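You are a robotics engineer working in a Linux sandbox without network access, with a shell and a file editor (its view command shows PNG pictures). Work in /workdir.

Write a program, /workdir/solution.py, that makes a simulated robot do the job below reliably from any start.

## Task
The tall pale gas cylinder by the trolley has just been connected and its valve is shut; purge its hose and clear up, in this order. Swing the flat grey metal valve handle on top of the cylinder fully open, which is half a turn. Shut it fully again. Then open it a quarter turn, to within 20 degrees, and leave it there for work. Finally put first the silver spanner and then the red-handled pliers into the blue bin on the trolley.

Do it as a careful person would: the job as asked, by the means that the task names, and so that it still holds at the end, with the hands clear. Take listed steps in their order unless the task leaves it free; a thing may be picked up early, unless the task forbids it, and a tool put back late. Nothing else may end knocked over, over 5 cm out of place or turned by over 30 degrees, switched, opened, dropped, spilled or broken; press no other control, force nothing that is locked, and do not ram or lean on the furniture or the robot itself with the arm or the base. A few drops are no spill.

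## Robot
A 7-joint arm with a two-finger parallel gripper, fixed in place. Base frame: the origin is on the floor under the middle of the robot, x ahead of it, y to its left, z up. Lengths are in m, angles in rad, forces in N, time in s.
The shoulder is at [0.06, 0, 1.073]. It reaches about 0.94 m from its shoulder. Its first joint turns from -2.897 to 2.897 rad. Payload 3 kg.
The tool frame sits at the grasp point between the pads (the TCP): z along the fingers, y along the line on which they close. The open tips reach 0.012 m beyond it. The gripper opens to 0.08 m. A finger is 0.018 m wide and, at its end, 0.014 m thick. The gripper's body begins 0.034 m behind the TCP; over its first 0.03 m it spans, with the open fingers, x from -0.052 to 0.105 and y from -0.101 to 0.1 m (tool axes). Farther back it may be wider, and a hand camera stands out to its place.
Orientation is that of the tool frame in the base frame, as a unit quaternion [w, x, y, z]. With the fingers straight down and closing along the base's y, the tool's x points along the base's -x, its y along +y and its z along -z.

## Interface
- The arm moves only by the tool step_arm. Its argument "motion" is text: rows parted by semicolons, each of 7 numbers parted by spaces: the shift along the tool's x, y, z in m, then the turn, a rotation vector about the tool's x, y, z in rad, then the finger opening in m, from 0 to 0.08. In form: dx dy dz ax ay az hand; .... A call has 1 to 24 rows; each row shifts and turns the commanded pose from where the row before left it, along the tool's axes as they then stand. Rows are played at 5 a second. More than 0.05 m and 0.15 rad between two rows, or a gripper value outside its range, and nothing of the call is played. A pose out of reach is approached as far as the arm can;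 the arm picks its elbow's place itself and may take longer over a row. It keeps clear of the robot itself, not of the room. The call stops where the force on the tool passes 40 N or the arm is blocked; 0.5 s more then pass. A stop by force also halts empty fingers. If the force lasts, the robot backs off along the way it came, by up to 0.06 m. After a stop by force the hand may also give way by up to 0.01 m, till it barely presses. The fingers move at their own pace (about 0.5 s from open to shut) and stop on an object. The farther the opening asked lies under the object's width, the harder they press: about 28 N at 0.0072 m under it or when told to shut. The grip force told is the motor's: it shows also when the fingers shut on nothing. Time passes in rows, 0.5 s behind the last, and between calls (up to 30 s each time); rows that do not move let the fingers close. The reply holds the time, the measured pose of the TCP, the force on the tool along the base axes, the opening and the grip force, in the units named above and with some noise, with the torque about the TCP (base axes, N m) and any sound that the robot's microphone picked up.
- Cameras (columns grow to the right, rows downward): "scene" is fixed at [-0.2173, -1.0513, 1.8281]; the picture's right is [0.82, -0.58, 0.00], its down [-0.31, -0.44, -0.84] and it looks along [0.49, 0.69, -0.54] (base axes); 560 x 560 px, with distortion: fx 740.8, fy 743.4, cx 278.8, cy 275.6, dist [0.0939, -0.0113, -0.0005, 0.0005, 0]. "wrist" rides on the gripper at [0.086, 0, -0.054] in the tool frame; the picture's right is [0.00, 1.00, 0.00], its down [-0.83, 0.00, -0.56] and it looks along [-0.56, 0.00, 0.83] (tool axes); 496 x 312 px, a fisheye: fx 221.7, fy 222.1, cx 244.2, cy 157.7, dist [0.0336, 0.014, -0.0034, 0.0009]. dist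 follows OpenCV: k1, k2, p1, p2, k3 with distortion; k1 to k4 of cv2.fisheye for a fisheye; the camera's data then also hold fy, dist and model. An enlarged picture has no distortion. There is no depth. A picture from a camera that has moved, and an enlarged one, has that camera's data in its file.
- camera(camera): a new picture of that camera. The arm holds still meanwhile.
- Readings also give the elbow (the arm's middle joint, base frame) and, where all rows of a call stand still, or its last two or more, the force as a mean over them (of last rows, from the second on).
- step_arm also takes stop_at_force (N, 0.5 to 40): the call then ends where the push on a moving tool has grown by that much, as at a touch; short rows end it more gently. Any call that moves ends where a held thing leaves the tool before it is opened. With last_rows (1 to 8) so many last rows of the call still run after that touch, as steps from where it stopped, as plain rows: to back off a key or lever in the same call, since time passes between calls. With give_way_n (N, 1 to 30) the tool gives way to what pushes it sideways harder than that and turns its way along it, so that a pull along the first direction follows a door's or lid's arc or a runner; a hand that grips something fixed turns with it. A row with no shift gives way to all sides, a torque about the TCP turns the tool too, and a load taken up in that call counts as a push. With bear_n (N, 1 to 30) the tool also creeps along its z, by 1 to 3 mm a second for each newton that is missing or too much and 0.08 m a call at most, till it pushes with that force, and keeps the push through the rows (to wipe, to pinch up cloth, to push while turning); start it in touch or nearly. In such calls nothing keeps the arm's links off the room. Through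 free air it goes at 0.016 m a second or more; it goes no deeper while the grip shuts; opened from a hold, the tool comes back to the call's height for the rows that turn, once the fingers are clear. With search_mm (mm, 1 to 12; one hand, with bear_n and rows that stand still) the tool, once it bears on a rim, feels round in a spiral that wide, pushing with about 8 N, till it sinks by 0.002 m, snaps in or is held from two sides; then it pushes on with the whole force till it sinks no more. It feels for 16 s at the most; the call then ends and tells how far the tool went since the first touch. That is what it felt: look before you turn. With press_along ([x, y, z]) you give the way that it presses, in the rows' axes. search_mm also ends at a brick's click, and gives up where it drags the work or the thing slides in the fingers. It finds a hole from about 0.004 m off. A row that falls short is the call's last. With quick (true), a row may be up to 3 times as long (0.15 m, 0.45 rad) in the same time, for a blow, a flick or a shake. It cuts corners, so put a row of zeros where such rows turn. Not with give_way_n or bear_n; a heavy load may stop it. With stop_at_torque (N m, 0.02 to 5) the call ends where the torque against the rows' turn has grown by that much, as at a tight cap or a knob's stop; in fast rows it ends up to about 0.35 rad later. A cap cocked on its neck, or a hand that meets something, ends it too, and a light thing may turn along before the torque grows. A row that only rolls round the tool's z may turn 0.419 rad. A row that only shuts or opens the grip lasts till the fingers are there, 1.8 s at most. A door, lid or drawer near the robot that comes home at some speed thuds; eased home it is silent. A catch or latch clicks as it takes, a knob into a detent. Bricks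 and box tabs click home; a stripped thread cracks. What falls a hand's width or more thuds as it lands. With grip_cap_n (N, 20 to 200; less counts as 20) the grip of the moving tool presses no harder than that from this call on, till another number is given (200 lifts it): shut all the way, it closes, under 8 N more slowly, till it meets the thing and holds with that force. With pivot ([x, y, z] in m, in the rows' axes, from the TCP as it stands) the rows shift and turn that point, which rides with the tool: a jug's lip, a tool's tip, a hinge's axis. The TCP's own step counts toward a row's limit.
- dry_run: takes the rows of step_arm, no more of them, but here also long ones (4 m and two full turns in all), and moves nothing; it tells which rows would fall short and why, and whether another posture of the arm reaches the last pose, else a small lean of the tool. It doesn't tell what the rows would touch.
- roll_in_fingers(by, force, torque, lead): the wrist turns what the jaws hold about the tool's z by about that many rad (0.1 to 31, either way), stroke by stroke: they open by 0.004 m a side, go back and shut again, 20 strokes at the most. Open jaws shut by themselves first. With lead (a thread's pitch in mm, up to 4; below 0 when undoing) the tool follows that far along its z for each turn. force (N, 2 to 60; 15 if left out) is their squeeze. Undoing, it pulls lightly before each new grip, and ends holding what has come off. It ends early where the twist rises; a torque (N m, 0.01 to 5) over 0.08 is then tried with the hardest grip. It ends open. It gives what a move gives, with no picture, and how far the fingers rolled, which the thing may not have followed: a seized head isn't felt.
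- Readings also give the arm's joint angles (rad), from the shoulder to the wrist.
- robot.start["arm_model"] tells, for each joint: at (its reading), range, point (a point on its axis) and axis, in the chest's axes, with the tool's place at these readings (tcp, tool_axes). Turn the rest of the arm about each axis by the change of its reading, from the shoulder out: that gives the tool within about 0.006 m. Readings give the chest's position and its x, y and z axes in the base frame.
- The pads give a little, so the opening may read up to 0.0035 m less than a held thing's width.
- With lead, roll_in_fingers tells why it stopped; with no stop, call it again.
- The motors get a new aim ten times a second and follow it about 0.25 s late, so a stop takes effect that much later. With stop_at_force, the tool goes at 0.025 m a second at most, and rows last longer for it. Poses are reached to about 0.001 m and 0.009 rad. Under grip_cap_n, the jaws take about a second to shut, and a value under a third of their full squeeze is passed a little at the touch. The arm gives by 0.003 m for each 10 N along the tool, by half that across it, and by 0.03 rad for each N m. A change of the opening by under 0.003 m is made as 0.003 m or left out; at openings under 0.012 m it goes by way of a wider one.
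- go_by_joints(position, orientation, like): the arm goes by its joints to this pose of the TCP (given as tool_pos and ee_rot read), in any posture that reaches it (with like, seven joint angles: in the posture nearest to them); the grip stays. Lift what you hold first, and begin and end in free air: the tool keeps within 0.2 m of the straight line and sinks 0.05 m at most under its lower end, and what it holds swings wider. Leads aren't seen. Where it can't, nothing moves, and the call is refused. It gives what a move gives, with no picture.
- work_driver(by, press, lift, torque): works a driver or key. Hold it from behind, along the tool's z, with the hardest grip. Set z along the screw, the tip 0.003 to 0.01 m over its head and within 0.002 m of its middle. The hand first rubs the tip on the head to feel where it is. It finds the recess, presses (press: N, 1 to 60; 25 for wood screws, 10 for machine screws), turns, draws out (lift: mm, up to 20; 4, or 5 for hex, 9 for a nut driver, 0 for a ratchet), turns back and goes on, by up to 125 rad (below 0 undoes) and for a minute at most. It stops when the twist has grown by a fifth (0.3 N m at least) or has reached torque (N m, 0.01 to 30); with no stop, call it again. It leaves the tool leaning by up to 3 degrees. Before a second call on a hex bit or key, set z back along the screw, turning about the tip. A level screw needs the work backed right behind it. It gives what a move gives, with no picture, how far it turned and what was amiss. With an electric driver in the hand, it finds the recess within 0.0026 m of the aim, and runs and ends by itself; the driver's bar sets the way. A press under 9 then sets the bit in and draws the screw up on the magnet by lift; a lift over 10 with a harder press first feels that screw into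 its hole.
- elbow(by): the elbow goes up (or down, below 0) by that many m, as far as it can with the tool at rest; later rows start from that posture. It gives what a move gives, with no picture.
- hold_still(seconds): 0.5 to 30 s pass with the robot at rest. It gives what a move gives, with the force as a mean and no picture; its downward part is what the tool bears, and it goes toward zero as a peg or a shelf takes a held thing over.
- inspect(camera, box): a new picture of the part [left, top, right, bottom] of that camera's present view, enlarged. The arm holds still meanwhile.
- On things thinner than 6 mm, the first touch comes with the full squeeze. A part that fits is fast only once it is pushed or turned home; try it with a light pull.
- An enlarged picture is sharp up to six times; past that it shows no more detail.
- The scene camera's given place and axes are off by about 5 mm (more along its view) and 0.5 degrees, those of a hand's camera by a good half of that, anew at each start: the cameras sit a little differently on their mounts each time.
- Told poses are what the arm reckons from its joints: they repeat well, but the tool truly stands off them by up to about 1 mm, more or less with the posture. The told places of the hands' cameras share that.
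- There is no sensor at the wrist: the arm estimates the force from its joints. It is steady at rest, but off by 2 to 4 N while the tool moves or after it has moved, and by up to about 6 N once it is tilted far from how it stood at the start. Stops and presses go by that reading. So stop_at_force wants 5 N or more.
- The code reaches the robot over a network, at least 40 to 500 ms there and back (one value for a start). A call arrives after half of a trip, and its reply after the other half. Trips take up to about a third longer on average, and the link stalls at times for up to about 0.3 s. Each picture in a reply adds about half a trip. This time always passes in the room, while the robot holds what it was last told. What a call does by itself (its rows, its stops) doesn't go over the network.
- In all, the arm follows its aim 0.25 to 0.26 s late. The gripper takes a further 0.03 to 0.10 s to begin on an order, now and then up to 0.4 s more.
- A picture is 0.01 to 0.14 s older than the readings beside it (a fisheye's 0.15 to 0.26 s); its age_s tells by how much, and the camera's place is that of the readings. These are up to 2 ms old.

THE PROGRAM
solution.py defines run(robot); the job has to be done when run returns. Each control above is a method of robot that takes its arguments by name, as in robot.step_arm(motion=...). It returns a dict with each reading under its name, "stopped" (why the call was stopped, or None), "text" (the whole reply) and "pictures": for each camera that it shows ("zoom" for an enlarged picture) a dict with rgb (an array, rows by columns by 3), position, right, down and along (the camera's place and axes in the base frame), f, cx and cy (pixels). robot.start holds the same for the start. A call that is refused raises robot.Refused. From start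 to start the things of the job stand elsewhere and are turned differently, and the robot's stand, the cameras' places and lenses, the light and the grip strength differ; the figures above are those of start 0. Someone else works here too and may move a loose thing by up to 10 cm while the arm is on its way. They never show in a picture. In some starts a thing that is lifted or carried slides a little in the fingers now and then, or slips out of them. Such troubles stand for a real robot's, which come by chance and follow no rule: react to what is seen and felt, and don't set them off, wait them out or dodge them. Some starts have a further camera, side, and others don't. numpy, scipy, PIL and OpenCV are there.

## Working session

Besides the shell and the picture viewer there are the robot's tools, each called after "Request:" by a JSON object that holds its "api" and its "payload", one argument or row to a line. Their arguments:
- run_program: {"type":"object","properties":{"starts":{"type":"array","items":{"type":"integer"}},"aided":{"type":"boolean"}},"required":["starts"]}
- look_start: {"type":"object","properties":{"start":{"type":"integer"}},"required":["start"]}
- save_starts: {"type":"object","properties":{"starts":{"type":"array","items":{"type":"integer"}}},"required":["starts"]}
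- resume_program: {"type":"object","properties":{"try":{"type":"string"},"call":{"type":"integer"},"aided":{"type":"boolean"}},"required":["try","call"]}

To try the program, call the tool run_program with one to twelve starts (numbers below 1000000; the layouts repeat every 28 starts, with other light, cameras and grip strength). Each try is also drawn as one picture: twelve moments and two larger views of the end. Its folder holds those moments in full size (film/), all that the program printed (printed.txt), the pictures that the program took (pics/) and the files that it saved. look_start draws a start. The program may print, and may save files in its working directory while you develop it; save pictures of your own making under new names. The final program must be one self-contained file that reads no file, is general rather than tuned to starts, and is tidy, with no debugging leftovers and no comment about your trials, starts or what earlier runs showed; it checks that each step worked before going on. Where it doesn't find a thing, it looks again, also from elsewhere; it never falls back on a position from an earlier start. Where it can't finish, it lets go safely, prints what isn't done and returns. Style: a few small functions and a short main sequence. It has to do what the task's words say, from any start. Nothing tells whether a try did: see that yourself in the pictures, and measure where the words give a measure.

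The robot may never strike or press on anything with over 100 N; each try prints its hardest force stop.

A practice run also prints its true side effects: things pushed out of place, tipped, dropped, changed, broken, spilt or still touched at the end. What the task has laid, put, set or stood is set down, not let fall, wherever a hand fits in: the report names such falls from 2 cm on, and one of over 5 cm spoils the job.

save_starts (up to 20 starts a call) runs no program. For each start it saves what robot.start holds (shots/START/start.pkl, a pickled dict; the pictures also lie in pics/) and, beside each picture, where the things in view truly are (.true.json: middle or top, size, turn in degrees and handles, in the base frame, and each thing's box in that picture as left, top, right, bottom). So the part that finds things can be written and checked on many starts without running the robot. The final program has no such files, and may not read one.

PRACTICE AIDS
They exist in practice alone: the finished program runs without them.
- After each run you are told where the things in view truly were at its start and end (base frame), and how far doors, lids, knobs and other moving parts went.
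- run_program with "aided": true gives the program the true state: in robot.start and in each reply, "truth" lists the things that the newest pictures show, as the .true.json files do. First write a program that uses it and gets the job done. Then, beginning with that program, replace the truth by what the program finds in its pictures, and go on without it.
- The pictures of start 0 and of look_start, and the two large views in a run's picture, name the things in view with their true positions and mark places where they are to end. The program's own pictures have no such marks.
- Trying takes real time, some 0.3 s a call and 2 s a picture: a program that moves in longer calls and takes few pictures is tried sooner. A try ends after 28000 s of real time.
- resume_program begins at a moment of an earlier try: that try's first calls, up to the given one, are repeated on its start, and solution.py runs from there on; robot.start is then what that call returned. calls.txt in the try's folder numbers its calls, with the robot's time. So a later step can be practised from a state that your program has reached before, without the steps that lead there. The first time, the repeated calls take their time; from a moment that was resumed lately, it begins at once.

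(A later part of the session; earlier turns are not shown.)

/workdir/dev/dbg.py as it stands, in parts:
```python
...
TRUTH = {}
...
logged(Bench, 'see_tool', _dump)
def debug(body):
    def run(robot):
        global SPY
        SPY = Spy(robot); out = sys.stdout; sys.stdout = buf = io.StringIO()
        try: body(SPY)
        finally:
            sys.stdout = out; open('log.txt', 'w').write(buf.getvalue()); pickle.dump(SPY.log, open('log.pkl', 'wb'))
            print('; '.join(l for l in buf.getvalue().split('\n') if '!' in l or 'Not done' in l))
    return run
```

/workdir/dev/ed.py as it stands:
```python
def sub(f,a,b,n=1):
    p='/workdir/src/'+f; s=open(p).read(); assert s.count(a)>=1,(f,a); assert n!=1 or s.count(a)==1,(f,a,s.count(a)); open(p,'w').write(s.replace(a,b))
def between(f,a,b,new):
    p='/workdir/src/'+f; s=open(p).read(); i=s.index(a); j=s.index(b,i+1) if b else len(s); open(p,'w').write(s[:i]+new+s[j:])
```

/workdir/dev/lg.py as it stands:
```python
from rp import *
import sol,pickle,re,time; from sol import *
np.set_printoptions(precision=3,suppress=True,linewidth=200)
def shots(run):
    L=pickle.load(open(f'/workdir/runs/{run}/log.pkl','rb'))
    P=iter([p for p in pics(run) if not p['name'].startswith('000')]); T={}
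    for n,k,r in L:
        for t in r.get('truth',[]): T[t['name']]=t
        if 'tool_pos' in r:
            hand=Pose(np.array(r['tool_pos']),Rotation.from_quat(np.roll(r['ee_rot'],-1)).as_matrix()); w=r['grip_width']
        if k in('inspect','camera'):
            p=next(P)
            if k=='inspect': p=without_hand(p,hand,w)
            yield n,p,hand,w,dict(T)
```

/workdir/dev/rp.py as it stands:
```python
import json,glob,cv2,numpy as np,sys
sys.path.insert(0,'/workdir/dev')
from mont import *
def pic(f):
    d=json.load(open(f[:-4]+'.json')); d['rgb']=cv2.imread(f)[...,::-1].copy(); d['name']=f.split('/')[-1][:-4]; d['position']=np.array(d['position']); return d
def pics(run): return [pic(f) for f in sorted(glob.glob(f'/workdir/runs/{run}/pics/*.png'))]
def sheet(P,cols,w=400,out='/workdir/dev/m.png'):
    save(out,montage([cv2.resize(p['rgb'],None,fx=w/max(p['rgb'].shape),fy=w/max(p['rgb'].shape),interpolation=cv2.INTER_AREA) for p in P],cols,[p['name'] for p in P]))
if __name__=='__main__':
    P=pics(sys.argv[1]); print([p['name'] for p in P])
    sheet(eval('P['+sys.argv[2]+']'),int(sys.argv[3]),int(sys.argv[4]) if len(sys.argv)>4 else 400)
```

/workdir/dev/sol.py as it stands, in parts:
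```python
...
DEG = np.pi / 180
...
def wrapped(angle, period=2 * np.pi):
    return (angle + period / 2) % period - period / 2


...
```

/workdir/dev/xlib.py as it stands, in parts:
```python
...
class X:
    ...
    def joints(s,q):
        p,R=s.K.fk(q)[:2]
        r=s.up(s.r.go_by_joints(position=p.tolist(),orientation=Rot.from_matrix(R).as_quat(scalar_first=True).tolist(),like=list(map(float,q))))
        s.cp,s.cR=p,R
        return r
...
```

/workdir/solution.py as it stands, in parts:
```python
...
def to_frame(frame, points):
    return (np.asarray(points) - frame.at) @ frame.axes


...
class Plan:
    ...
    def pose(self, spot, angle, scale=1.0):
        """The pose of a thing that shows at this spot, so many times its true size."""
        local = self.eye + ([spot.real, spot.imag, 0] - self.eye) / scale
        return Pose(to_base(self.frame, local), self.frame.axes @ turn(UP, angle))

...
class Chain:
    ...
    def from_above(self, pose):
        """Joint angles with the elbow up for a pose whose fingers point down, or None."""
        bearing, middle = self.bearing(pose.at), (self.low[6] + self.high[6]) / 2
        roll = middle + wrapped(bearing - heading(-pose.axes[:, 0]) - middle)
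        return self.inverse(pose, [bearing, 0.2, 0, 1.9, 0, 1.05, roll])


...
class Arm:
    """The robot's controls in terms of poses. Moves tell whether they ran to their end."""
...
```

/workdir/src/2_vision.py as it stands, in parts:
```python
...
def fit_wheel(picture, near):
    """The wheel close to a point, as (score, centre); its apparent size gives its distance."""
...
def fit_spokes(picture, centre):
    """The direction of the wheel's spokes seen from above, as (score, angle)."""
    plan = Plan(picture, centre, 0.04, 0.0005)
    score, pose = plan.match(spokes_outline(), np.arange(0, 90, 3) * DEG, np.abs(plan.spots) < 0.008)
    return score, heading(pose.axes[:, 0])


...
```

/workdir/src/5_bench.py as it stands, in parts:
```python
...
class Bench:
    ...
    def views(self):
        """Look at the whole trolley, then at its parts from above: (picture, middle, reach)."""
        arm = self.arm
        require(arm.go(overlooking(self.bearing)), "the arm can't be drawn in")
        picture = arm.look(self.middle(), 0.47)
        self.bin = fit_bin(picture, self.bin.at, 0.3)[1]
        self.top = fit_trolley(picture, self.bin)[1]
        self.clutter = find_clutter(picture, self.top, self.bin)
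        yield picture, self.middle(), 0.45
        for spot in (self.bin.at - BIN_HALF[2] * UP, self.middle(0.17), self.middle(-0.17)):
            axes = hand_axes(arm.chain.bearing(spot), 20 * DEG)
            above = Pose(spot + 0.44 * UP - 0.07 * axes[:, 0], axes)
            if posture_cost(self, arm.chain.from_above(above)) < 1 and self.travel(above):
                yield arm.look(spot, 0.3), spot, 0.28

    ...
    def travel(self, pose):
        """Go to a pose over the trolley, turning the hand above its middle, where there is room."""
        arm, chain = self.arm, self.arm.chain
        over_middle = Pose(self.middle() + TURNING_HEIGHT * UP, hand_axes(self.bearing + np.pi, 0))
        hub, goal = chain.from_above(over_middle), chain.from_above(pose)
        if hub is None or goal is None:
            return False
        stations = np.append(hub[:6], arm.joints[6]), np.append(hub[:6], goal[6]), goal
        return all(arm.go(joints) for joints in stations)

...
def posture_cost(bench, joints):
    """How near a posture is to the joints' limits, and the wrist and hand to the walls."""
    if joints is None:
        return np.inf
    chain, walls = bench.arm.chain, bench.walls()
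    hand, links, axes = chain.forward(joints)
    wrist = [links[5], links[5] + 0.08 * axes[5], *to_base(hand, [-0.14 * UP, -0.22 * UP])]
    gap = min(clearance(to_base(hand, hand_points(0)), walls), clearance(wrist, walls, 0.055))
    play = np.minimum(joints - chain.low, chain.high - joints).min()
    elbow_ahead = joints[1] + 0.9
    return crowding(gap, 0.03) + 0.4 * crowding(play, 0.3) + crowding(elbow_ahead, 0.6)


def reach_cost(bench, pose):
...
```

View /workdir/runs/015_start10/film.png

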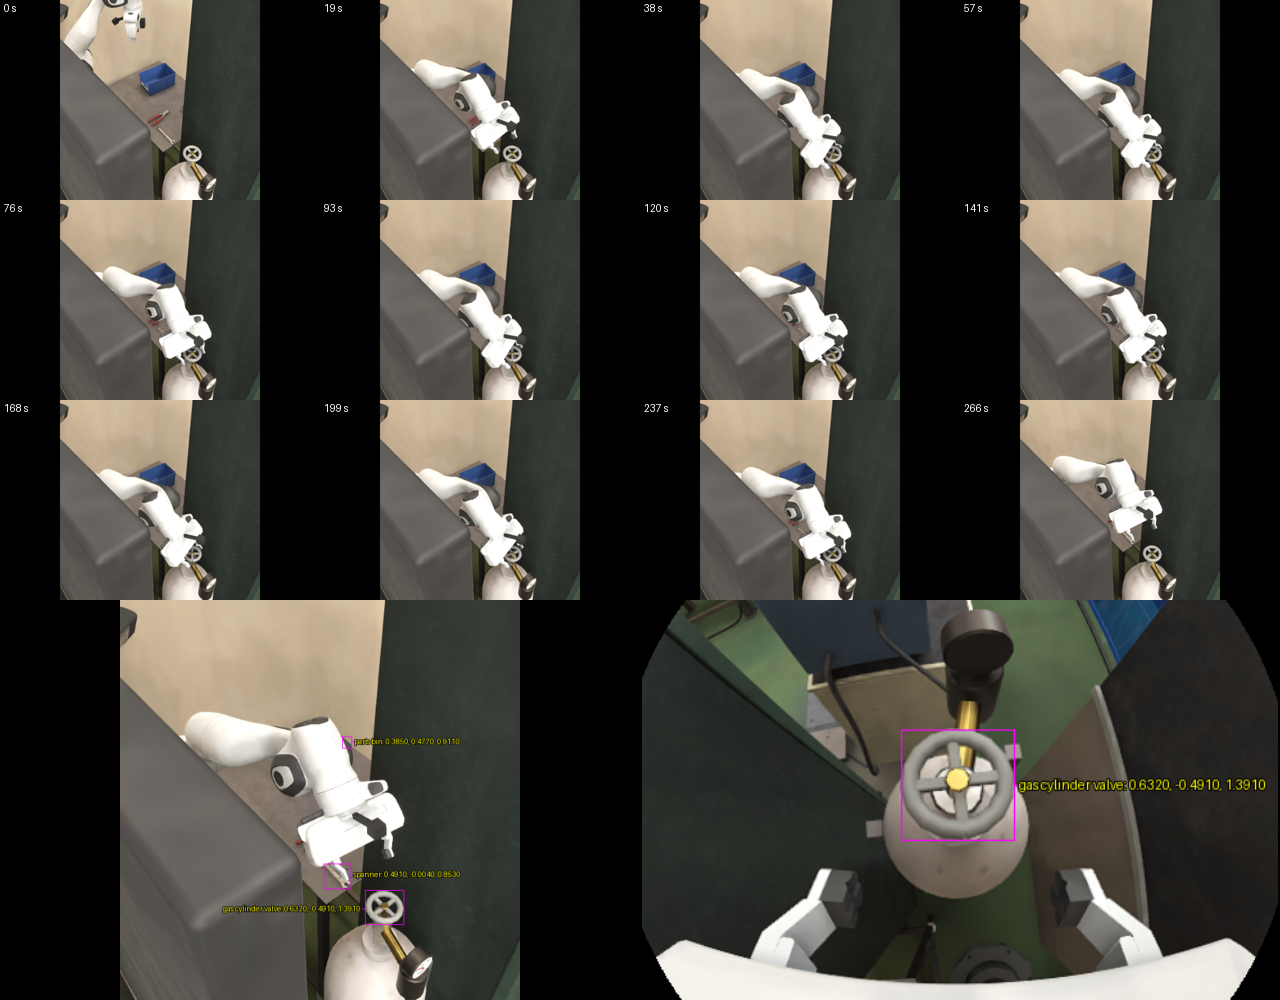

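```bash
cd /workdir/dev; cat > w2.py <<'E'
from lg import *
import sys
run=sys.argv[1]; s=int(run.split('start')[1]); 
c=np.array(eval(sys.argv[2])); P=[p for p in pics(run) if 'zoom' in p['name'] and np.linalg.norm(p['position']-c)<.3]
ang=0;last=None
for p in P:
    sw,cw=fit_wheel(p,c); sc,a=fit_spokes(p,c)
    if last is not None: ang+=wrapped(a-last,np.pi/2)
    last=a
    print(p['name'],'%.2f'%sw,cw-c,'%.2f %.1f'%(sc,ang/DEG),'cam',p['position']-c)
sheet(P[1:3]+P[-10:],6,260)
E
python w2.py 015_start10 "[0.632, -0.491, 1.391]"; 
```

```text
013_zoom 0.67 [ 0.003 -0.003 -0.006] 0.66 0.0 cam [-0.044  0.04   0.187]
017_zoom 0.65 [ 0.002 -0.003 -0.005] 0.58 0.0 cam [-0.011  0.008  0.133]
019_zoom 0.66 [ 0.002 -0.003 -0.005] 0.60 0.0 cam [-0.011  0.008  0.133]
030_zoom 0.55 [ 0.003 -0.002 -0.006] 0.64 28.8 cam [ 0.023 -0.013  0.093]
038_zoom 0.51 [ 0.003 -0.002 -0.007] 0.65 56.5 cam [ 0.024 -0.013  0.093]
045_zoom 0.51 [ 0.003 -0.003 -0.007] 0.66 82.1 cam [ 0.024 -0.012  0.093]
053_zoom 0.53 [ 0.003 -0.003 -0.008] 0.61 100.1 cam [ 0.024 -0.013  0.093]
061_zoom 0.54 [ 0.003 -0.003 -0.007] 0.61 117.6 cam [ 0.024 -0.013  0.093]
069_zoom 0.49 [ 0.003 -0.002 -0.008] 0.64 138.8 cam [ 0.027 -0.013  0.092]
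077_zoom 0.56 [ 0.002 -0.003 -0.006] 0.66 152.6 cam [ 0.021 -0.014  0.093]
084_zoom 0.47 [ 0.003 -0.003 -0.008] 0.65 169.9 cam [ 0.026 -0.014  0.093]
091_zoom 0.55 [ 0.002 -0.003 -0.007] 0.68 170.5 cam [ 0.02  -0.016  0.093]
099_zoom 0.49 [ 0.003 -0.003 -0.008] 0.64 179.6 cam [ 0.024 -0.017  0.092]
106_zoom 0.52 [ 0.002 -0.003 -0.008] 0.64 179.8 cam [ 0.021 -0.018  0.093]
113_zoom 0.54 [ 0.001 -0.003 -0.008] 0.64 149.7 cam [ 0.015 -0.022  0.093]
120_zoom 0.51 [ 0.001 -0.003 -0.007] 0.66 131.6 cam [ 0.016 -0.022  0.093]
127_zoom 0.48 [ 0.001 -0.003 -0.007] 0.62 112.9 cam [ 0.017 -0.023  0.093]
134_zoom 0.53 [ 0.001 -0.004 -0.008] 0.62 95.1 cam [ 0.015 -0.023  0.093]
141_zoom 0.50 [ 0.001 -0.004 -0.008] 0.60 70.8 cam [ 0.016 -0.023  0.093]
148_zoom 0.49 [ 0.001 -0.004 -0.008] 0.64 57.0 cam [ 0.017 -0.023  0.093]
155_zoom 0.49 [ 0.001 -0.003 -0.007] 0.67 37.3 cam [ 0.017 -0.023  0.093]
162_zoom 0.50 [ 0.002 -0.003 -0.007] 0.66 29.2 cam [ 0.018 -0.021  0.093]
169_zoom 0.51 [ 0.002 -0.004 -0.008] 0.62 9.5 cam [ 0.017 -0.022  0.093]
175_zoom 0.51 [ 0.002 -0.003 -0.008] 0.61 1.9 cam [ 0.019 -0.02   0.093]
182_zoom 0.53 [ 0.002 -0.003 -0.008] 0.64 -0.4 cam [ 0.02  -0.019  0.093]
```

View /workdir/dev/m.png

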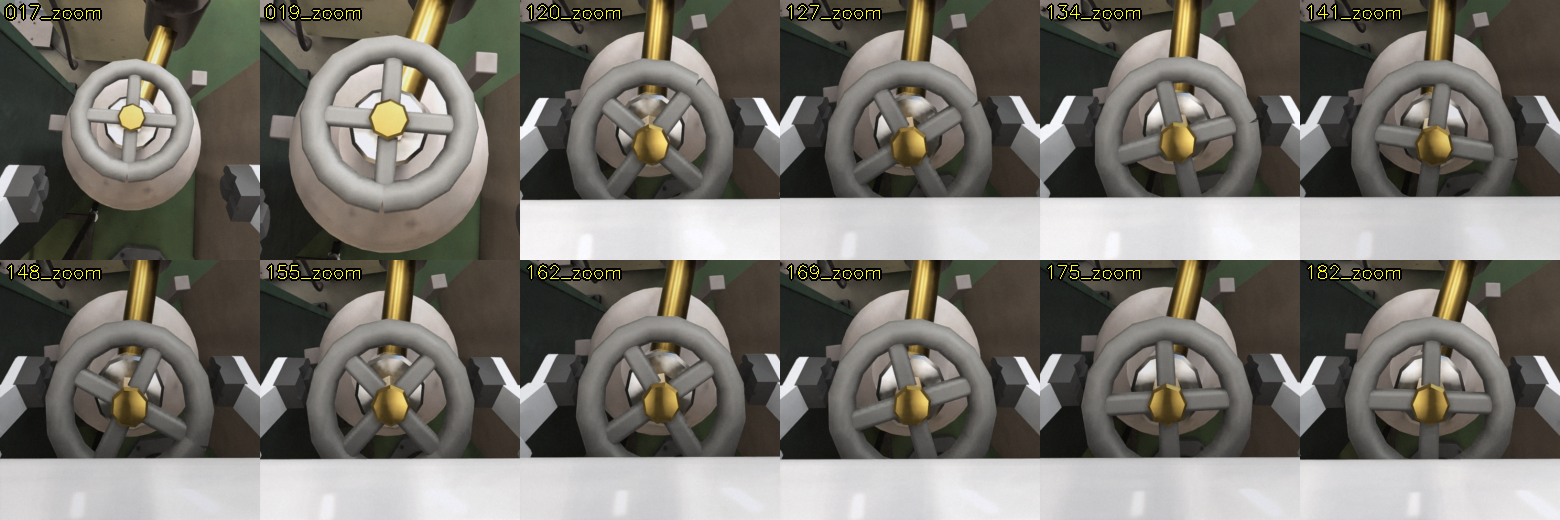

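```bash
cd /workdir; cat runs/015_start6/calls.txt | awk '{printf "%s:%s(%d) ", $1, substr($4,1,2), $2}'; cd dev; python w2.py 015_start6 "[0.15, -0.844, 1.391]"; python rp.py 015_start6 -24: 6 260
```

```text
1:ho(1) 2:ca(1) 3:go(6) 4:ho(7) 5:in(7) 6:ho(8) 7:in(8) 8:go(11) 9:st(12) 10:ho(13) 11:in(13) 12:st(15) 13:ho(16) 14:in(16) 15:ho(17) 16:in(17) 17:st(22) 18:st(24) 19:st(26) 20:st(27) 21:st(30) 22:st(32) 23:ho(34) 24:in(34) 25:st(36) 26:st(38) 27:st(40) 28:st(42) 29:ho(43) 30:in(43) 31:st(45) 32:st(47) 33:st(50) 34:st(53) 35:ho(54) 36:in(54) 37:st(56) 38:st(58) 39:st(61) 40:st(63) 41:ho(64) 42:in(64) 43:st(66) 44:st(68) 45:st(71) 46:st(73) 47:ho(74) 48:in(74) 49:st(76) 50:st(78) 51:st(81) 52:st(83) 53:ho(84) 54:in(84) 55:st(86) 56:st(88) 57:st(89) 58:st(92) 59:ho(93) 60:in(93) 61:st(94) 62:st(96) 63:st(97) 64:st(97) 65:ho(99) 66:in(99) 67:st(100) 68:st(102) 69:st(105) 70:st(107) 71:ho(108) 72:in(108) 73:st(110) 74:st(112) 75:st(115) 76:st(116) 77:ho(118) 78:in(118) 79:st(120) 80:st(122) 81:st(124) 82:st(126) 83:ho(128) 84:in(128) 85:st(130) 86:st(132) 87:st(134) 88:st(136) 89:ho(137) 90:in(137) 91:st(139) 92:st(141) 93:st(144) 94:st(146) 95:ho(147) 96:in(147) 97:st(149) 98:st(151) 99:st(154) 100:st(156) 101:ho(157) 102:in(157) 103:st(158) 104:st(160) 105:st(161) 106:st(163) 107:ho(164) 108:in(164) 109:st(165) 110:st(167) 111:st(168) 112:st(170) 113:ho(171) 114:in(171) 115:st(172) 116:st(174) 117:st(176) 118:st(179) 119:ho(180) 120:in(180) 121:st(181) 122:st(183) 123:st(185) 124:st(188) 125:ho(189) 126:in(189) 127:st(191) 128:st(192) 129:st(194) 130:st(197) 131:ho(198) 132:in(198) 133:st(200) 134:st(201) 135:st(204) 136:st(206) 137:ho(207) 138:in(207) 139:st(208) 140:st(211) 141:go(213) 142:go(218) 143:ho(219) 144:in(219) 145:ho(224) 146:in(224) 147:ho(229) 148:in(230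) 149:st(233) 150:go(235) 151:go(239) 152:go(241) 153:st(244) 154:ho(245) 155:in(245) 156:st(250) 157:ho(251) 158:in(251) 159:st(253) 160:st(259) 161:st(260) 162:st(261) 163:st(263) 164:st(266) 165:st(267) 166:st(269) 167:st(270) 168:go(273) 169:ho(274) 170:in(275) 171:ho(279) 172:in(280) 173:ho(284) 174:in(285) 175:st(288) 176:go(290) 177:go(293) 178:go(295) 179:st(296) 180:st(298) 181:go(299) 182:go(304) 183:go(306) 184:st(306) 185:st(308) 186:go(310) 187:go(315) 188:go(316) 189:st(317) 190:st(319) 191:go(321) 192:go(327) 193:go(329) 194:st(330) 195:st(331) 196:go(333) 197:go(338) 198:go(339) 199:st(340) 200:st(342) 201:go(344) 202:go(349) 203:go(350) 204:st(351) 205:st(353) 206:go(355) 207:go(361) 208:go(363) 209:st(364) 210:st(366) 211:go(368) 212:go(373) 213:go(374) 214:st(375) 215:st(377) 216:go(379) 217:go(383) 218:go(385) 219:st(386) 220:st(388) 221:go(389) 222:go(394) 223:go(396) 224:st(397) 225:st(398) 226:go(400) 227:go(405) 228:go(407) 229:st(408) 230:st(410) 231:go(411) 232:go(416) 233:go(418) 234:st(419) 235:st(421) 236:go(422) 237:go(427) 238:go(428) 239:st(429) 240:st(431) 241:st(436) 013_zoom 0.59 [-0.001 -0.006  0.001] 0.79 0.0 cam [-0.013  0.129  0.138]
016_zoom 0.69 [-0.001 -0.003  0.003] 0.77 0.1 cam [-0.009  0.077  0.123]
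019_zoom 0.69 [-0.001 -0.003  0.003] 0.78 0.1 cam [-0.009  0.077  0.123]
029_zoom 0.65 [-0.001 -0.003  0.003] 0.69 29.3 cam [-0.009  0.021  0.104]
037_zoom 0.64 [-0.001 -0.003  0.003] 0.71 57.2 cam [-0.009  0.019  0.104]
045_zoom 0.63 [-0.001 -0.003  0.003] 0.67 86.9 cam [-0.008  0.02   0.104]
053_zoom 0.66 [-0.001 -0.003  0.003] 0.68 116.8 cam [-0.009  0.02   0.103]
061_zoom 0.63 [-0.    -0.003  0.003] 0.68 144.6 cam [-0.008  0.02   0.105]
068_zoom 0.66 [-0.    -0.002  0.003] 0.68 174.2 cam [-0.009  0.021  0.104]
076_zoom 0.60 [-0.001 -0.003  0.003] 0.64 180.1 cam [-0.005  0.02   0.104]
083_zoom 0.63 [-0.001 -0.003  0.003] 0.64 178.7 cam [-0.003  0.021  0.102]
090_zoom 0.65 [-0.001 -0.002  0.003] 0.65 150.1 cam [0.003 0.021 0.103]
098_zoom 0.65 [-0.001 -0.002  0.003] 0.72 121.5 cam [0.004 0.022 0.105]
105_zoom 0.66 [-0.001 -0.002  0.003] 0.67 92.0 cam [0.004 0.022 0.103]
112_zoom 0.60 [-0.002 -0.005 -0.001] 0.65 64.3 cam [0.003 0.021 0.105]
120_zoom 0.65 [-0.001 -0.002  0.003] 0.71 34.9 cam [0.004 0.021 0.104]
127_zoom 0.61 [-0.003 -0.003  0.001] 0.67 6.1 cam [0.003 0.022 0.103]
134_zoom 0.61 [-0.001 -0.005 -0.001] 0.63 -0.1 cam [-0.002  0.022  0.104]
140_zoom 0.61 [-0.001 -0.005 -0.001] 0.62 0.0 cam [-0.002  0.022  0.105]
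147_zoom 0.64 [-0.001 -0.002  0.003] 0.66 23.2 cam [-0.007  0.021  0.104]
154_zoom 0.62 [-0.001 -0.002  0.003] 0.69 45.7 cam [-0.007  0.02   0.104]
161_zoom 0.65 [-0.001 -0.003  0.003] 0.70 66.3 cam [-0.007  0.022  0.103]
167_zoom 0.62 [-0.001 -0.002  0.003] 0.66 88.7 cam [-0.007  0.019  0.104]
['000_scene', '000_side', '000_wrist', '002_wrist', '006_zoom', '008_zoom', '013_zoom', '016_zoom', '019_zoom', '029_zoom', '037_zoom', '045_zoom', '053_zoom', '061_zoom', '068_zoom', '076_zoom', '083_zoom', '090_zoom', '098_zoom', '105_zoom', '112_zoom', '120_zoom', '127_zoom', '134_zoom', '140_zoom', '147_zoom', '154_zoom', '161_zoom', '167_zoom', '175_zoom', '177_zoom', '179_zoom', '187_zoom', '191_zoom', '204_zoom', '206_zoom', '209_zoom']
```

View /workdir/runs/015_start6/film.png

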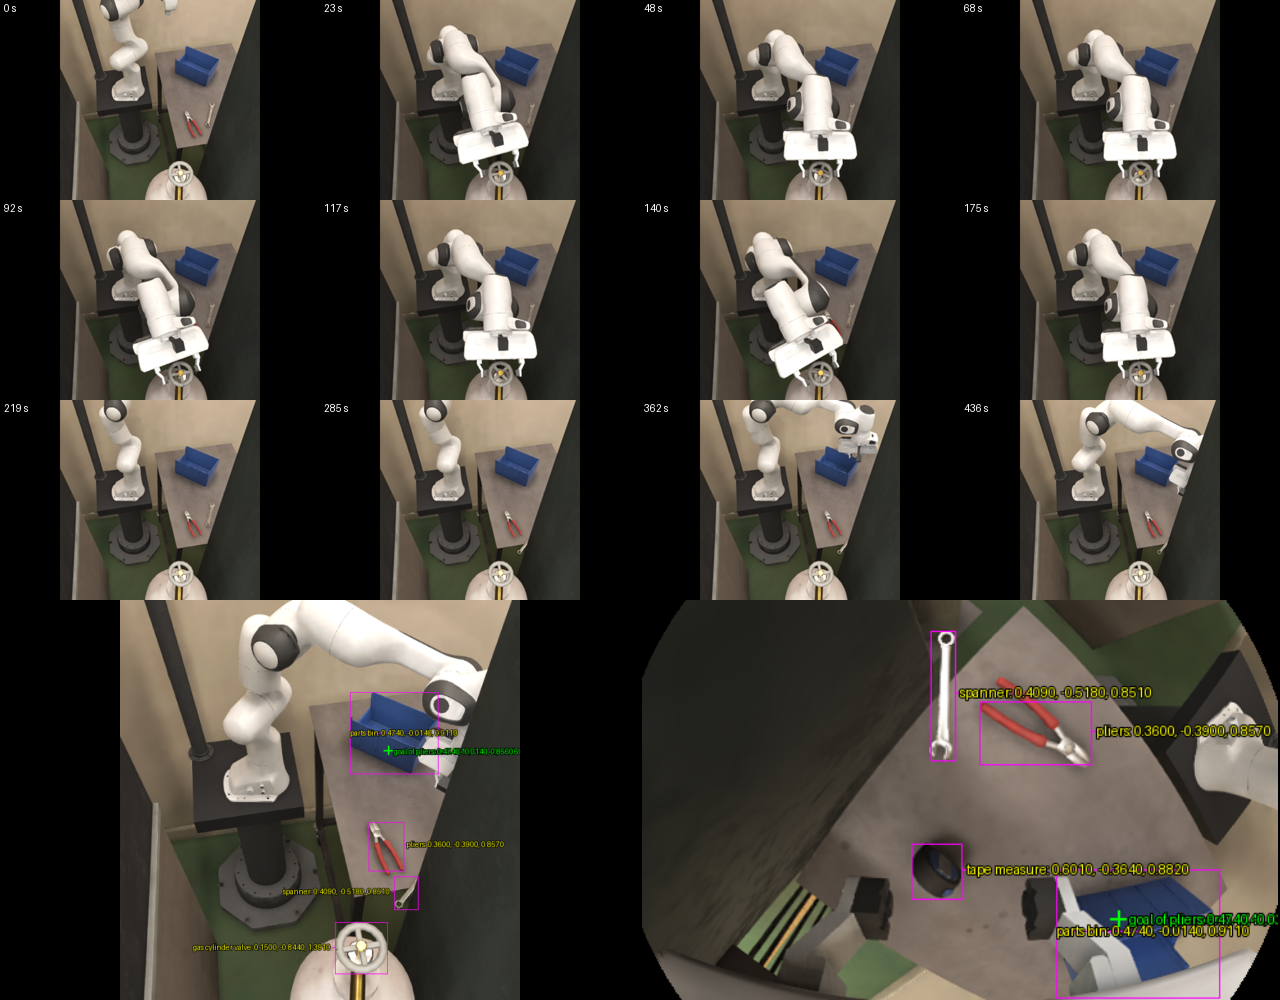

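View /workdir/dev/m.png

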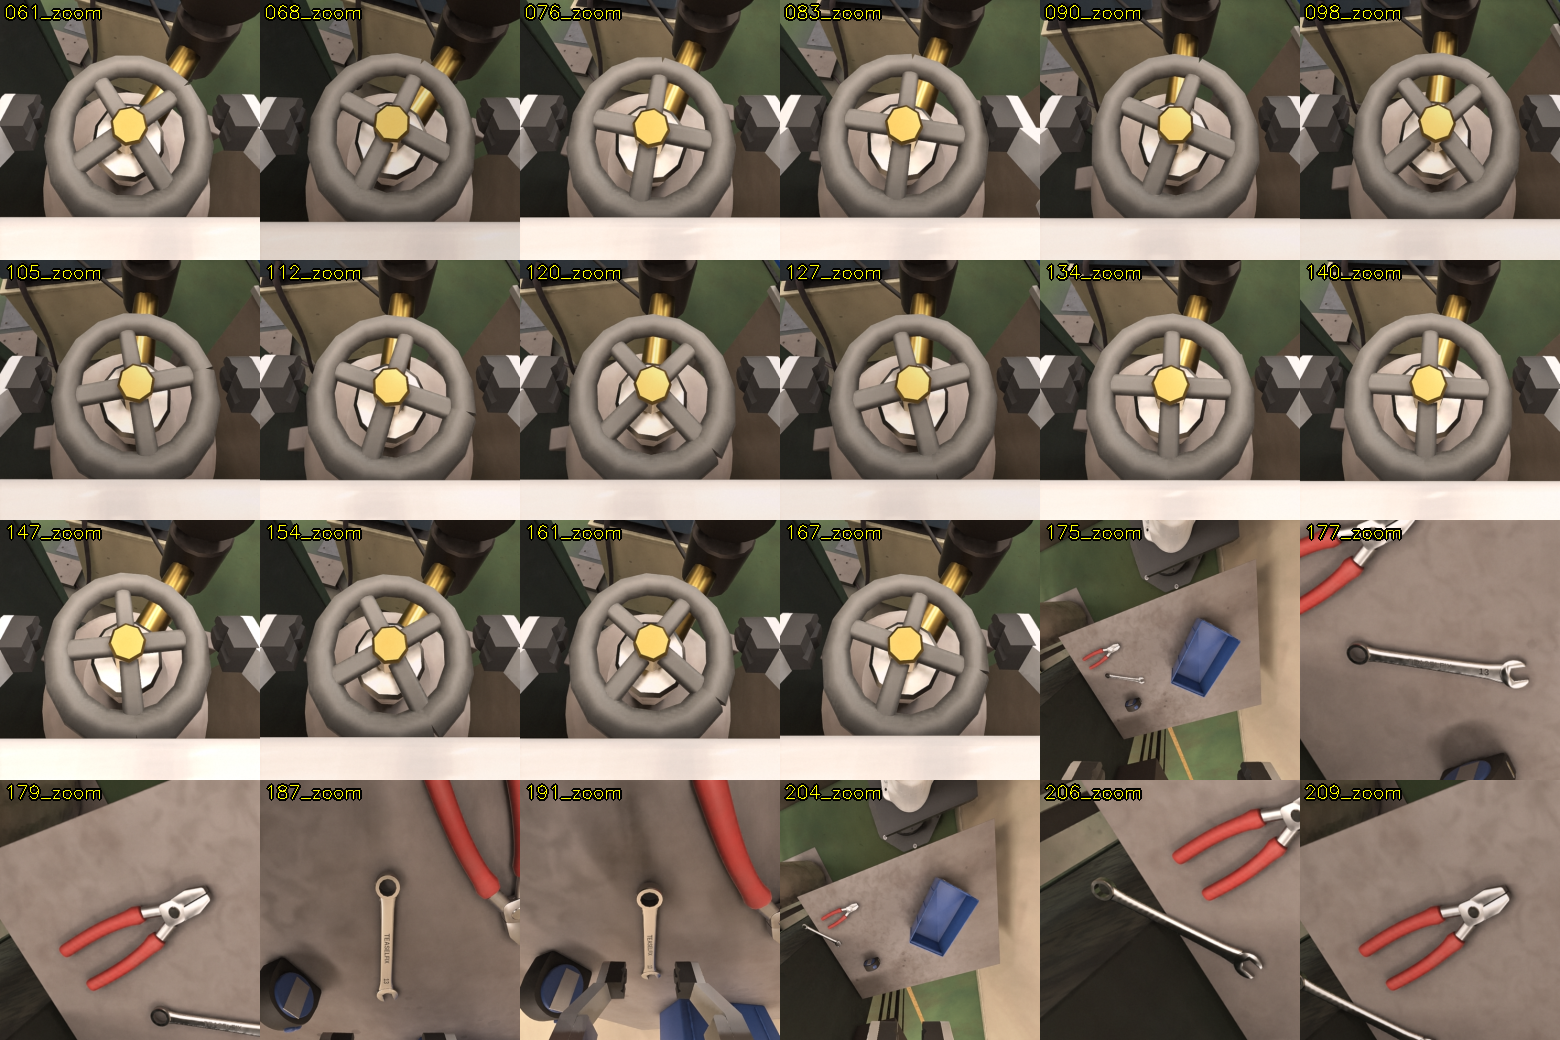

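```bash
cd /workdir/dev; python - <<'E'
from ed import *
sub('5_bench.py','''    elbow_ahead = joints[1] + 0.9
''','''    elbow_ahead = joints[1] + 0.9
    if gap < 0:
        return np.inf
''')
sub('5_bench.py','''        if hub is None or goal is None:
            return False
''','''        if hub is None or posture_cost(self, goal) == np.inf:
            return False
''')
sub('5_bench.py','''            if posture_cost(self, arm.chain.from_above(above)) < 1 and self.travel(above):''','''            if self.travel(above):''')
s=open('dbg.py').read()
s=s.replace("def debug(body):","""_grip = Arm.grip
def grip(self, opening, **k):
    if self.opening == 0 and self.pose.at[2] < 1.2 and TRUTH:
        self.robot.camera(camera='wrist')
        t = max((TRUTH[n] for n in ('spanner', 'pliers') if n in TRUTH), key=lambda t: -np.linalg.norm(t['centre'] - self.pose.at))
        print('inhand #%d w%.4f z%.3f tilt %s rel %s foot %s' % (SPY.n, self.width, self.pose.at[2], t['tilt'], to_frame(self.pose, t['centre']), t['foot_top_z']))
    return _grip(self, opening, **k)
Arm.grip = grip
def debug(body):""")
open('dbg.py','w').write(s)
E
./build.sh dev/t4.py; tail -3 ../solution.py
```

```text
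        print(f"Not done: {', '.join(left)} ({reason}).")
        let_go(arm)
run = debug(run)
```

Request:
{"api": "run_program", "payload": {
  "starts": [3,4,6,10],
  "aided": true
}}

```text
start 3: the program crashed; ended at 0 s after 0 calls; force stops 0; side effects: none; picture: runs/016_start3/film.png
truly, at the start (base frame, m): gas cylinder valve middle [0.794, 0.1, 1.391], turned to 0.0 degrees (shut 0.0, open 180.0); spanner middle [0.306, 0.463, 0.853], turned 173.0 degrees; parts bin middle [0.083, 0.692, 0.911], turned 62.0 degrees; pliers middle [0.045, 0.319, 0.857], turned 50.0 degrees
truly, at the end (base frame, m): gas cylinder valve middle [0.794, 0.1, 1.391], turned to 0.0 degrees (shut 0.0, open 180.0); spanner middle [0.306, 0.463, 0.853], turned 173.0 degrees; parts bin middle [0.083, 0.692, 0.911], turned 62.0 degrees; pliers middle [0.045, 0.319, 0.857], turned 50.0 degrees
truly, parts that move: gas cylinder valve turns from 0 (shut) to 180 (open) degrees: 0 at the start, 0 to 0 on the way, 0 at the end
Traceback (most recent call last):
  File "solution.py", line 990, in <module>
    run = debug(run)
          ^^^^^
NameError: name 'debug' is not defined

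start 4: the program crashed; ended at 0 s after 0 calls; force stops 0; side effects: none; picture: runs/016_start4/film.png
truly, at the start (base frame, m): gas cylinder valve middle [0.894, 0.25, 1.391], turned to 0.0 degrees (shut 0.0, open 180.0); spanner middle [0.42, 0.49, 0.853], turned -143.0 degrees; parts bin middle [0.19, 0.572, 0.911], turned 64.0 degrees; pliers middle [0.349, 0.356, 0.857], turned -180.0 degrees
truly, at the end (base frame, m): gas cylinder valve middle [0.894, 0.25, 1.391], turned to 0.0 degrees (shut 0.0, open 180.0); spanner middle [0.42, 0.49, 0.853], turned -143.0 degrees; parts bin middle [0.19, 0.572, 0.911], turned 64.0 degrees; pliers middle [0.349, 0.356, 0.857], turned -180.0 degrees
truly, parts that move: gas cylinder valve turns from 0 (shut) to 180 (open) degrees: 0 at the start, 0 to 0 on the way, 0 at the end
Traceback (most recent call last):
  File "solution.py", line 990, in <module>
    run = debug(run)
          ^^^^^
NameError: name 'debug' is not defined

start 6: the program crashed; ended at 0 s after 0 calls; force stops 0; side effects: none; picture: runs/016_start6/film.png
truly, at the start (base frame, m): gas cylinder valve middle [0.15, -0.844, 1.391], turned to 0.0 degrees (shut 0.0, open 180.0); spanner middle [0.475, -0.349, 0.853], turned 63.0 degrees; parts bin middle [0.474, -0.014, 0.911], turned -133.0 degrees; pliers middle [0.36, -0.39, 0.857], turned 99.0 degrees
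truly, at the end (base frame, m): gas cylinder valve middle [0.15, -0.844, 1.391], turned to 0.0 degrees (shut 0.0, open 180.0); spanner middle [0.475, -0.349, 0.853], turned 63.0 degrees; parts bin middle [0.474, -0.014, 0.911], turned -133.0 degrees; pliers middle [0.36, -0.39, 0.857], turned 99.0 degrees
truly, parts that move: gas cylinder valve turns from 0 (shut) to 180 (open) degrees: 0 at the start, 0 to 0 on the way, 0 at the end
Traceback (most recent call last):
  File "solution.py", line 990, in <module>
    run = debug(run)
          ^^^^^
NameError: name 'debug' is not defined

start 10: the program crashed; ended at 0 s after 0 calls; force stops 0; side effects: none; picture: runs/016_start10/film.png
truly, at the start (base frame, m): gas cylinder valve middle [0.632, -0.491, 1.391], turned to 0.0 degrees (shut 0.0, open 180.0); spanner middle [0.491, -0.004, 0.853], turned -45.0 degrees; parts bin middle [0.385, 0.477, 0.911], turned -50.0 degrees; pliers middle [0.441, 0.139, 0.857], turned 49.0 degrees
truly, at the end (base frame, m): gas cylinder valve middle [0.632, -0.491, 1.391], turned to 0.0 degrees (shut 0.0, open 180.0); spanner middle [0.491, -0.004, 0.853], turned -45.0 degrees; parts bin middle [0.385, 0.477, 0.911], turned -50.0 degrees; pliers middle [0.441, 0.139, 0.857], turned 49.0 degrees
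truly, parts that move: gas cylinder valve turns from 0 (shut) to 180 (open) degrees: 0 at the start, 0 to 0 on the way, 0 at the end
Traceback (most recent call last):
  File "solution.py", line 990, in <module>
    run = debug(run)
          ^^^^^
NameError: name 'debug' is not defined
```

```bash
cd /workdir/dev; cat > build.sh <<'E'
#!/bin/sh
# usage: build.sh [test-name]   (no argument: clean build)
set -e
cd /workdir; cat src/[0-9]_*.py > dev/sol.py
if [ -n "$1" ]; then cat dev/sol.py dev/dbg.py dev/$1.py > solution.py; else cp dev/sol.py solution.py; fi
python -c "import runpy; runpy.run_path('solution.py')['run']" && echo built $1
E
./build.sh t4
```

```text
built t4
```

Request:
{"api": "run_program", "payload": {
  "starts": [3,4,6,10],
  "aided": true
}}

```text
start 3: the program ran to its end; ended at 631 s after 338 calls; force stops 0; side effects: none; picture: runs/017_start3/film.png
truly, at the start (base frame, m): gas cylinder valve middle [0.794, 0.1, 1.391], turned to 0.0 degrees (shut 0.0, open 180.0); spanner middle [0.306, 0.463, 0.853], turned 173.0 degrees; parts bin middle [0.083, 0.692, 0.911], turned 62.0 degrees; pliers middle [0.045, 0.319, 0.857], turned 50.0 degrees
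truly, at the end (base frame, m): gas cylinder valve middle [0.794, 0.1, 1.391], turned to 89.9 degrees (shut 0.0, open 180.0); spanner middle [0.136, 0.665, 0.909], turned -119.0 degrees; parts bin middle [0.083, 0.692, 0.911], turned 62.0 degrees; pliers middle [0.049, 0.718, 0.915], turned -117.0 degrees
truly, parts that move: gas cylinder valve turns from 0 (shut) to 180 (open) degrees: 0 at the start, 0 to 180 on the way, 89.9 at the end
purge_hose ! #141; pick_up ! #166 spanner (0.000 -1 0) True w0.0122; stop! 172 stopped in row 11: the held thing left the tool; the commanded pose is [-0.1046, 0.4684, 0.8746] [0.6, 0.0, 1.5]; lay_down ! #174 [-0.105  0.468  0.875] y-135 w0.0000; shows_in_bin ! #182 False; pick_up ! #196 spanner (-0.052 1 20) False w0.0340; shows_in_bin ! #202 False; pick_up ! #224 spanner (-0.052 1 12) True w0.0117; lower_into_bin ! #229 (-1, -0.058) False z1.121 w0.0117; lower_into_bin ! #237 (-1, -0.058) False z1.121 w0.0117; lower_into_bin ! #251 (-1, -0.058) True z0.962 w0.0117; shows_in_bin ! #259 True; pick_up ! #282 pliers (0.054 -1 -20) True w0.0264; lay_down ! #290 [-0.142  0.507  0.864] y135 w0.0233; shows_in_bin ! #298 False; pick_up ! #318 pliers (-0.053 1 12) True w0.0544; lower_into_bin ! #329 (-1, 0.033) True z0.962 w0.0544; shows_in_bin ! #337 True

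start 4: the program ran to its end; ended at 511 s after 297 calls; force stops 2, the hardest at 40 N; side effects: none; picture: runs/017_start4/film.png
truly, at the start (base frame, m): gas cylinder valve middle [0.894, 0.25, 1.391], turned to 0.0 degrees (shut 0.0, open 180.0); spanner middle [0.42, 0.49, 0.853], turned -143.0 degrees; parts bin middle [0.19, 0.572, 0.911], turned 64.0 degrees; pliers middle [0.349, 0.356, 0.857], turned -180.0 degrees
truly, at the end (base frame, m): gas cylinder valve middle [0.894, 0.25, 1.391], turned to 89.6 degrees (shut 0.0, open 180.0); spanner middle [0.125, 0.619, 0.924], turned -24.0 degrees; parts bin middle [0.186, 0.575, 0.911], turned 65.0 degrees; pliers middle [0.349, 0.356, 0.857], turned 180.0 degrees; tape measure middle [0.38, 0.599, 0.882], turned 180.0 degrees
truly, parts that move: gas cylinder valve turns from 0 (shut) to 180 (open) degrees: 0 at the start, 0 to 180 on the way, 89.6 at the end
stop! 69 stopped in row 3: the force on the tool passed its limit at 40 N (the  [0.8877, 0.2486, 1.3953] [1.2, 1.1, 1.2]; purge_hose ! #153; stop! 175 stopped in row 1: the force on the tool passed its limit at 40 N (the  [0.398, 0.4736, 0.8621] [1.7, 0.0, 0.0]; pick_up ! #175 spanner (0.024 -1 -10) False w0.0229; pick_up ! #203 spanner (0.024 -1 -10) True w0.0135; lay_down ! #211 [-0.048  0.42   0.864] y-90 w0.0135; shows_in_bin ! #219 False; pick_up ! #241 spanner (-0.052 1 12) True w0.0117; lower_into_bin ! #246 (-1, -0.058) False z1.120 w0.0117; lower_into_bin ! #254 (-1, -0.058) False z1.121 w0.0117; lower_into_bin ! #262 (-1, -0.058) False z1.121 w0.0117; lower_into_bin ! #270 (-1, -0.058) False z1.121 w0.0117; lower_into_bin ! #278 (-1, -0.058) False z1.121 w0.0117; lower_into_bin ! #289 (-1, -0.058) False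 z1.032 w0.0117; Not done: putting the spanner away, putting the pliers away (there is no room for the spanner in the bin).

start 6: the program ran to its end; ended at 580 s after 324 calls; force stops 0; side effects: none; picture: runs/017_start6/film.png
truly, at the start (base frame, m): gas cylinder valve middle [0.15, -0.844, 1.391], turned to 0.0 degrees (shut 0.0, open 180.0); spanner middle [0.475, -0.349, 0.853], turned 63.0 degrees; parts bin middle [0.474, -0.014, 0.911], turned -133.0 degrees; pliers middle [0.36, -0.39, 0.857], turned 99.0 degrees
truly, at the end (base frame, m): gas cylinder valve middle [0.15, -0.844, 1.391], turned to 89.2 degrees (shut 0.0, open 180.0); spanner middle [0.431, 0.024, 0.909], turned 48.0 degrees; parts bin middle [0.474, -0.014, 0.911], turned -133.0 degrees; pliers middle [0.504, -0.045, 0.909], turned 47.0 degrees
truly, parts that move: gas cylinder valve turns from 0 (shut) to 180 (open) degrees: 0 at the start, 0 to 180 on the way, 89.2 at the end
purge_hose ! #147; pick_up ! #172 spanner (-0.052 1 12) True w0.0123; lower_into_bin ! #183 (-1, -0.058) True z0.961 w0.0121; shows_in_bin ! #191 True; stop! 212 stopped in row 9: the held thing left the tool; the commanded pose is  [0.3525, -0.3908, 0.9852] [-1.4, -0.7, -0.5]; ! 212 {'heard': 'thud'}; pick_up ! #214 pliers (0.000 -1 0) False w0.0000; pick_up ! #240 pliers (0.000 -1 0) True w0.0485; lay_down ! #248 [ 0.396 -0.319  0.863] y45 w0.0485; shows_in_bin ! #256 False; stop! 274 stopped in row 12: the held thing left the tool; the commanded pose is [0.3582, -0.357, 1.0392] [-0.5, -0.9, -0.1]; pick_up ! #276 pliers (-0.053 1 12) False w0.0000; shows_in_bin ! #284 False; pick_up ! #304 pliers (-0.053 1 12) True w0.0541; lower_into_bin ! #315 (-1, 0.033) True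 z0.962 w0.0540; shows_in_bin ! #323 True

start 10: the program ran to its end; ended at 501 s after 282 calls; force stops 1, the hardest at 40 N; side effects: none; picture: runs/017_start10/film.png
truly, at the start (base frame, m): gas cylinder valve middle [0.632, -0.491, 1.391], turned to 0.0 degrees (shut 0.0, open 180.0); spanner middle [0.491, -0.004, 0.853], turned -45.0 degrees; parts bin middle [0.385, 0.477, 0.911], turned -50.0 degrees; pliers middle [0.441, 0.139, 0.857], turned 49.0 degrees
truly, at the end (base frame, m): gas cylinder valve middle [0.632, -0.491, 1.391], turned to 88.3 degrees (shut 0.0, open 180.0); spanner middle [0.444, 0.503, 0.916], turned -139.0 degrees; parts bin middle [0.395, 0.483, 0.911], turned -49.0 degrees; pliers middle [0.441, 0.139, 0.857], turned 49.0 degrees; tape measure middle [0.63, 0.234, 0.882], turned 135.0 degrees
truly, parts that move: gas cylinder valve turns from 0 (shut) to 180 (open) degrees: 0 at the start, 0 to 180 on the way, 88.3 at the end
stop! 146 stopped in row 1: the force on the tool passed its limit at 40 N (the  [0.6366, -0.4939, 1.3854] [-0.5, 0.9, 2.2]; purge_hose ! #201; pick_up ! #226 spanner (-0.052 1 12) True w0.0117; lower_into_bin ! #231 (-1, -0.058) False z1.121 w0.0117; lower_into_bin ! #239 (-1, -0.058) False z1.121 w0.0117; lower_into_bin ! #250 (-1, -0.058) False z1.030 w0.0117; lower_into_bin ! #258 (-1, -0.058) False z1.121 w0.0117; lower_into_bin ! #266 (-1, -0.058) False z1.121 w0.0117; lower_into_bin ! #274 (-1, -0.058) False z1.121 w0.0117; Not done: putting the spanner away, putting the pliers away (there is no room for the spanner in the bin).
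```

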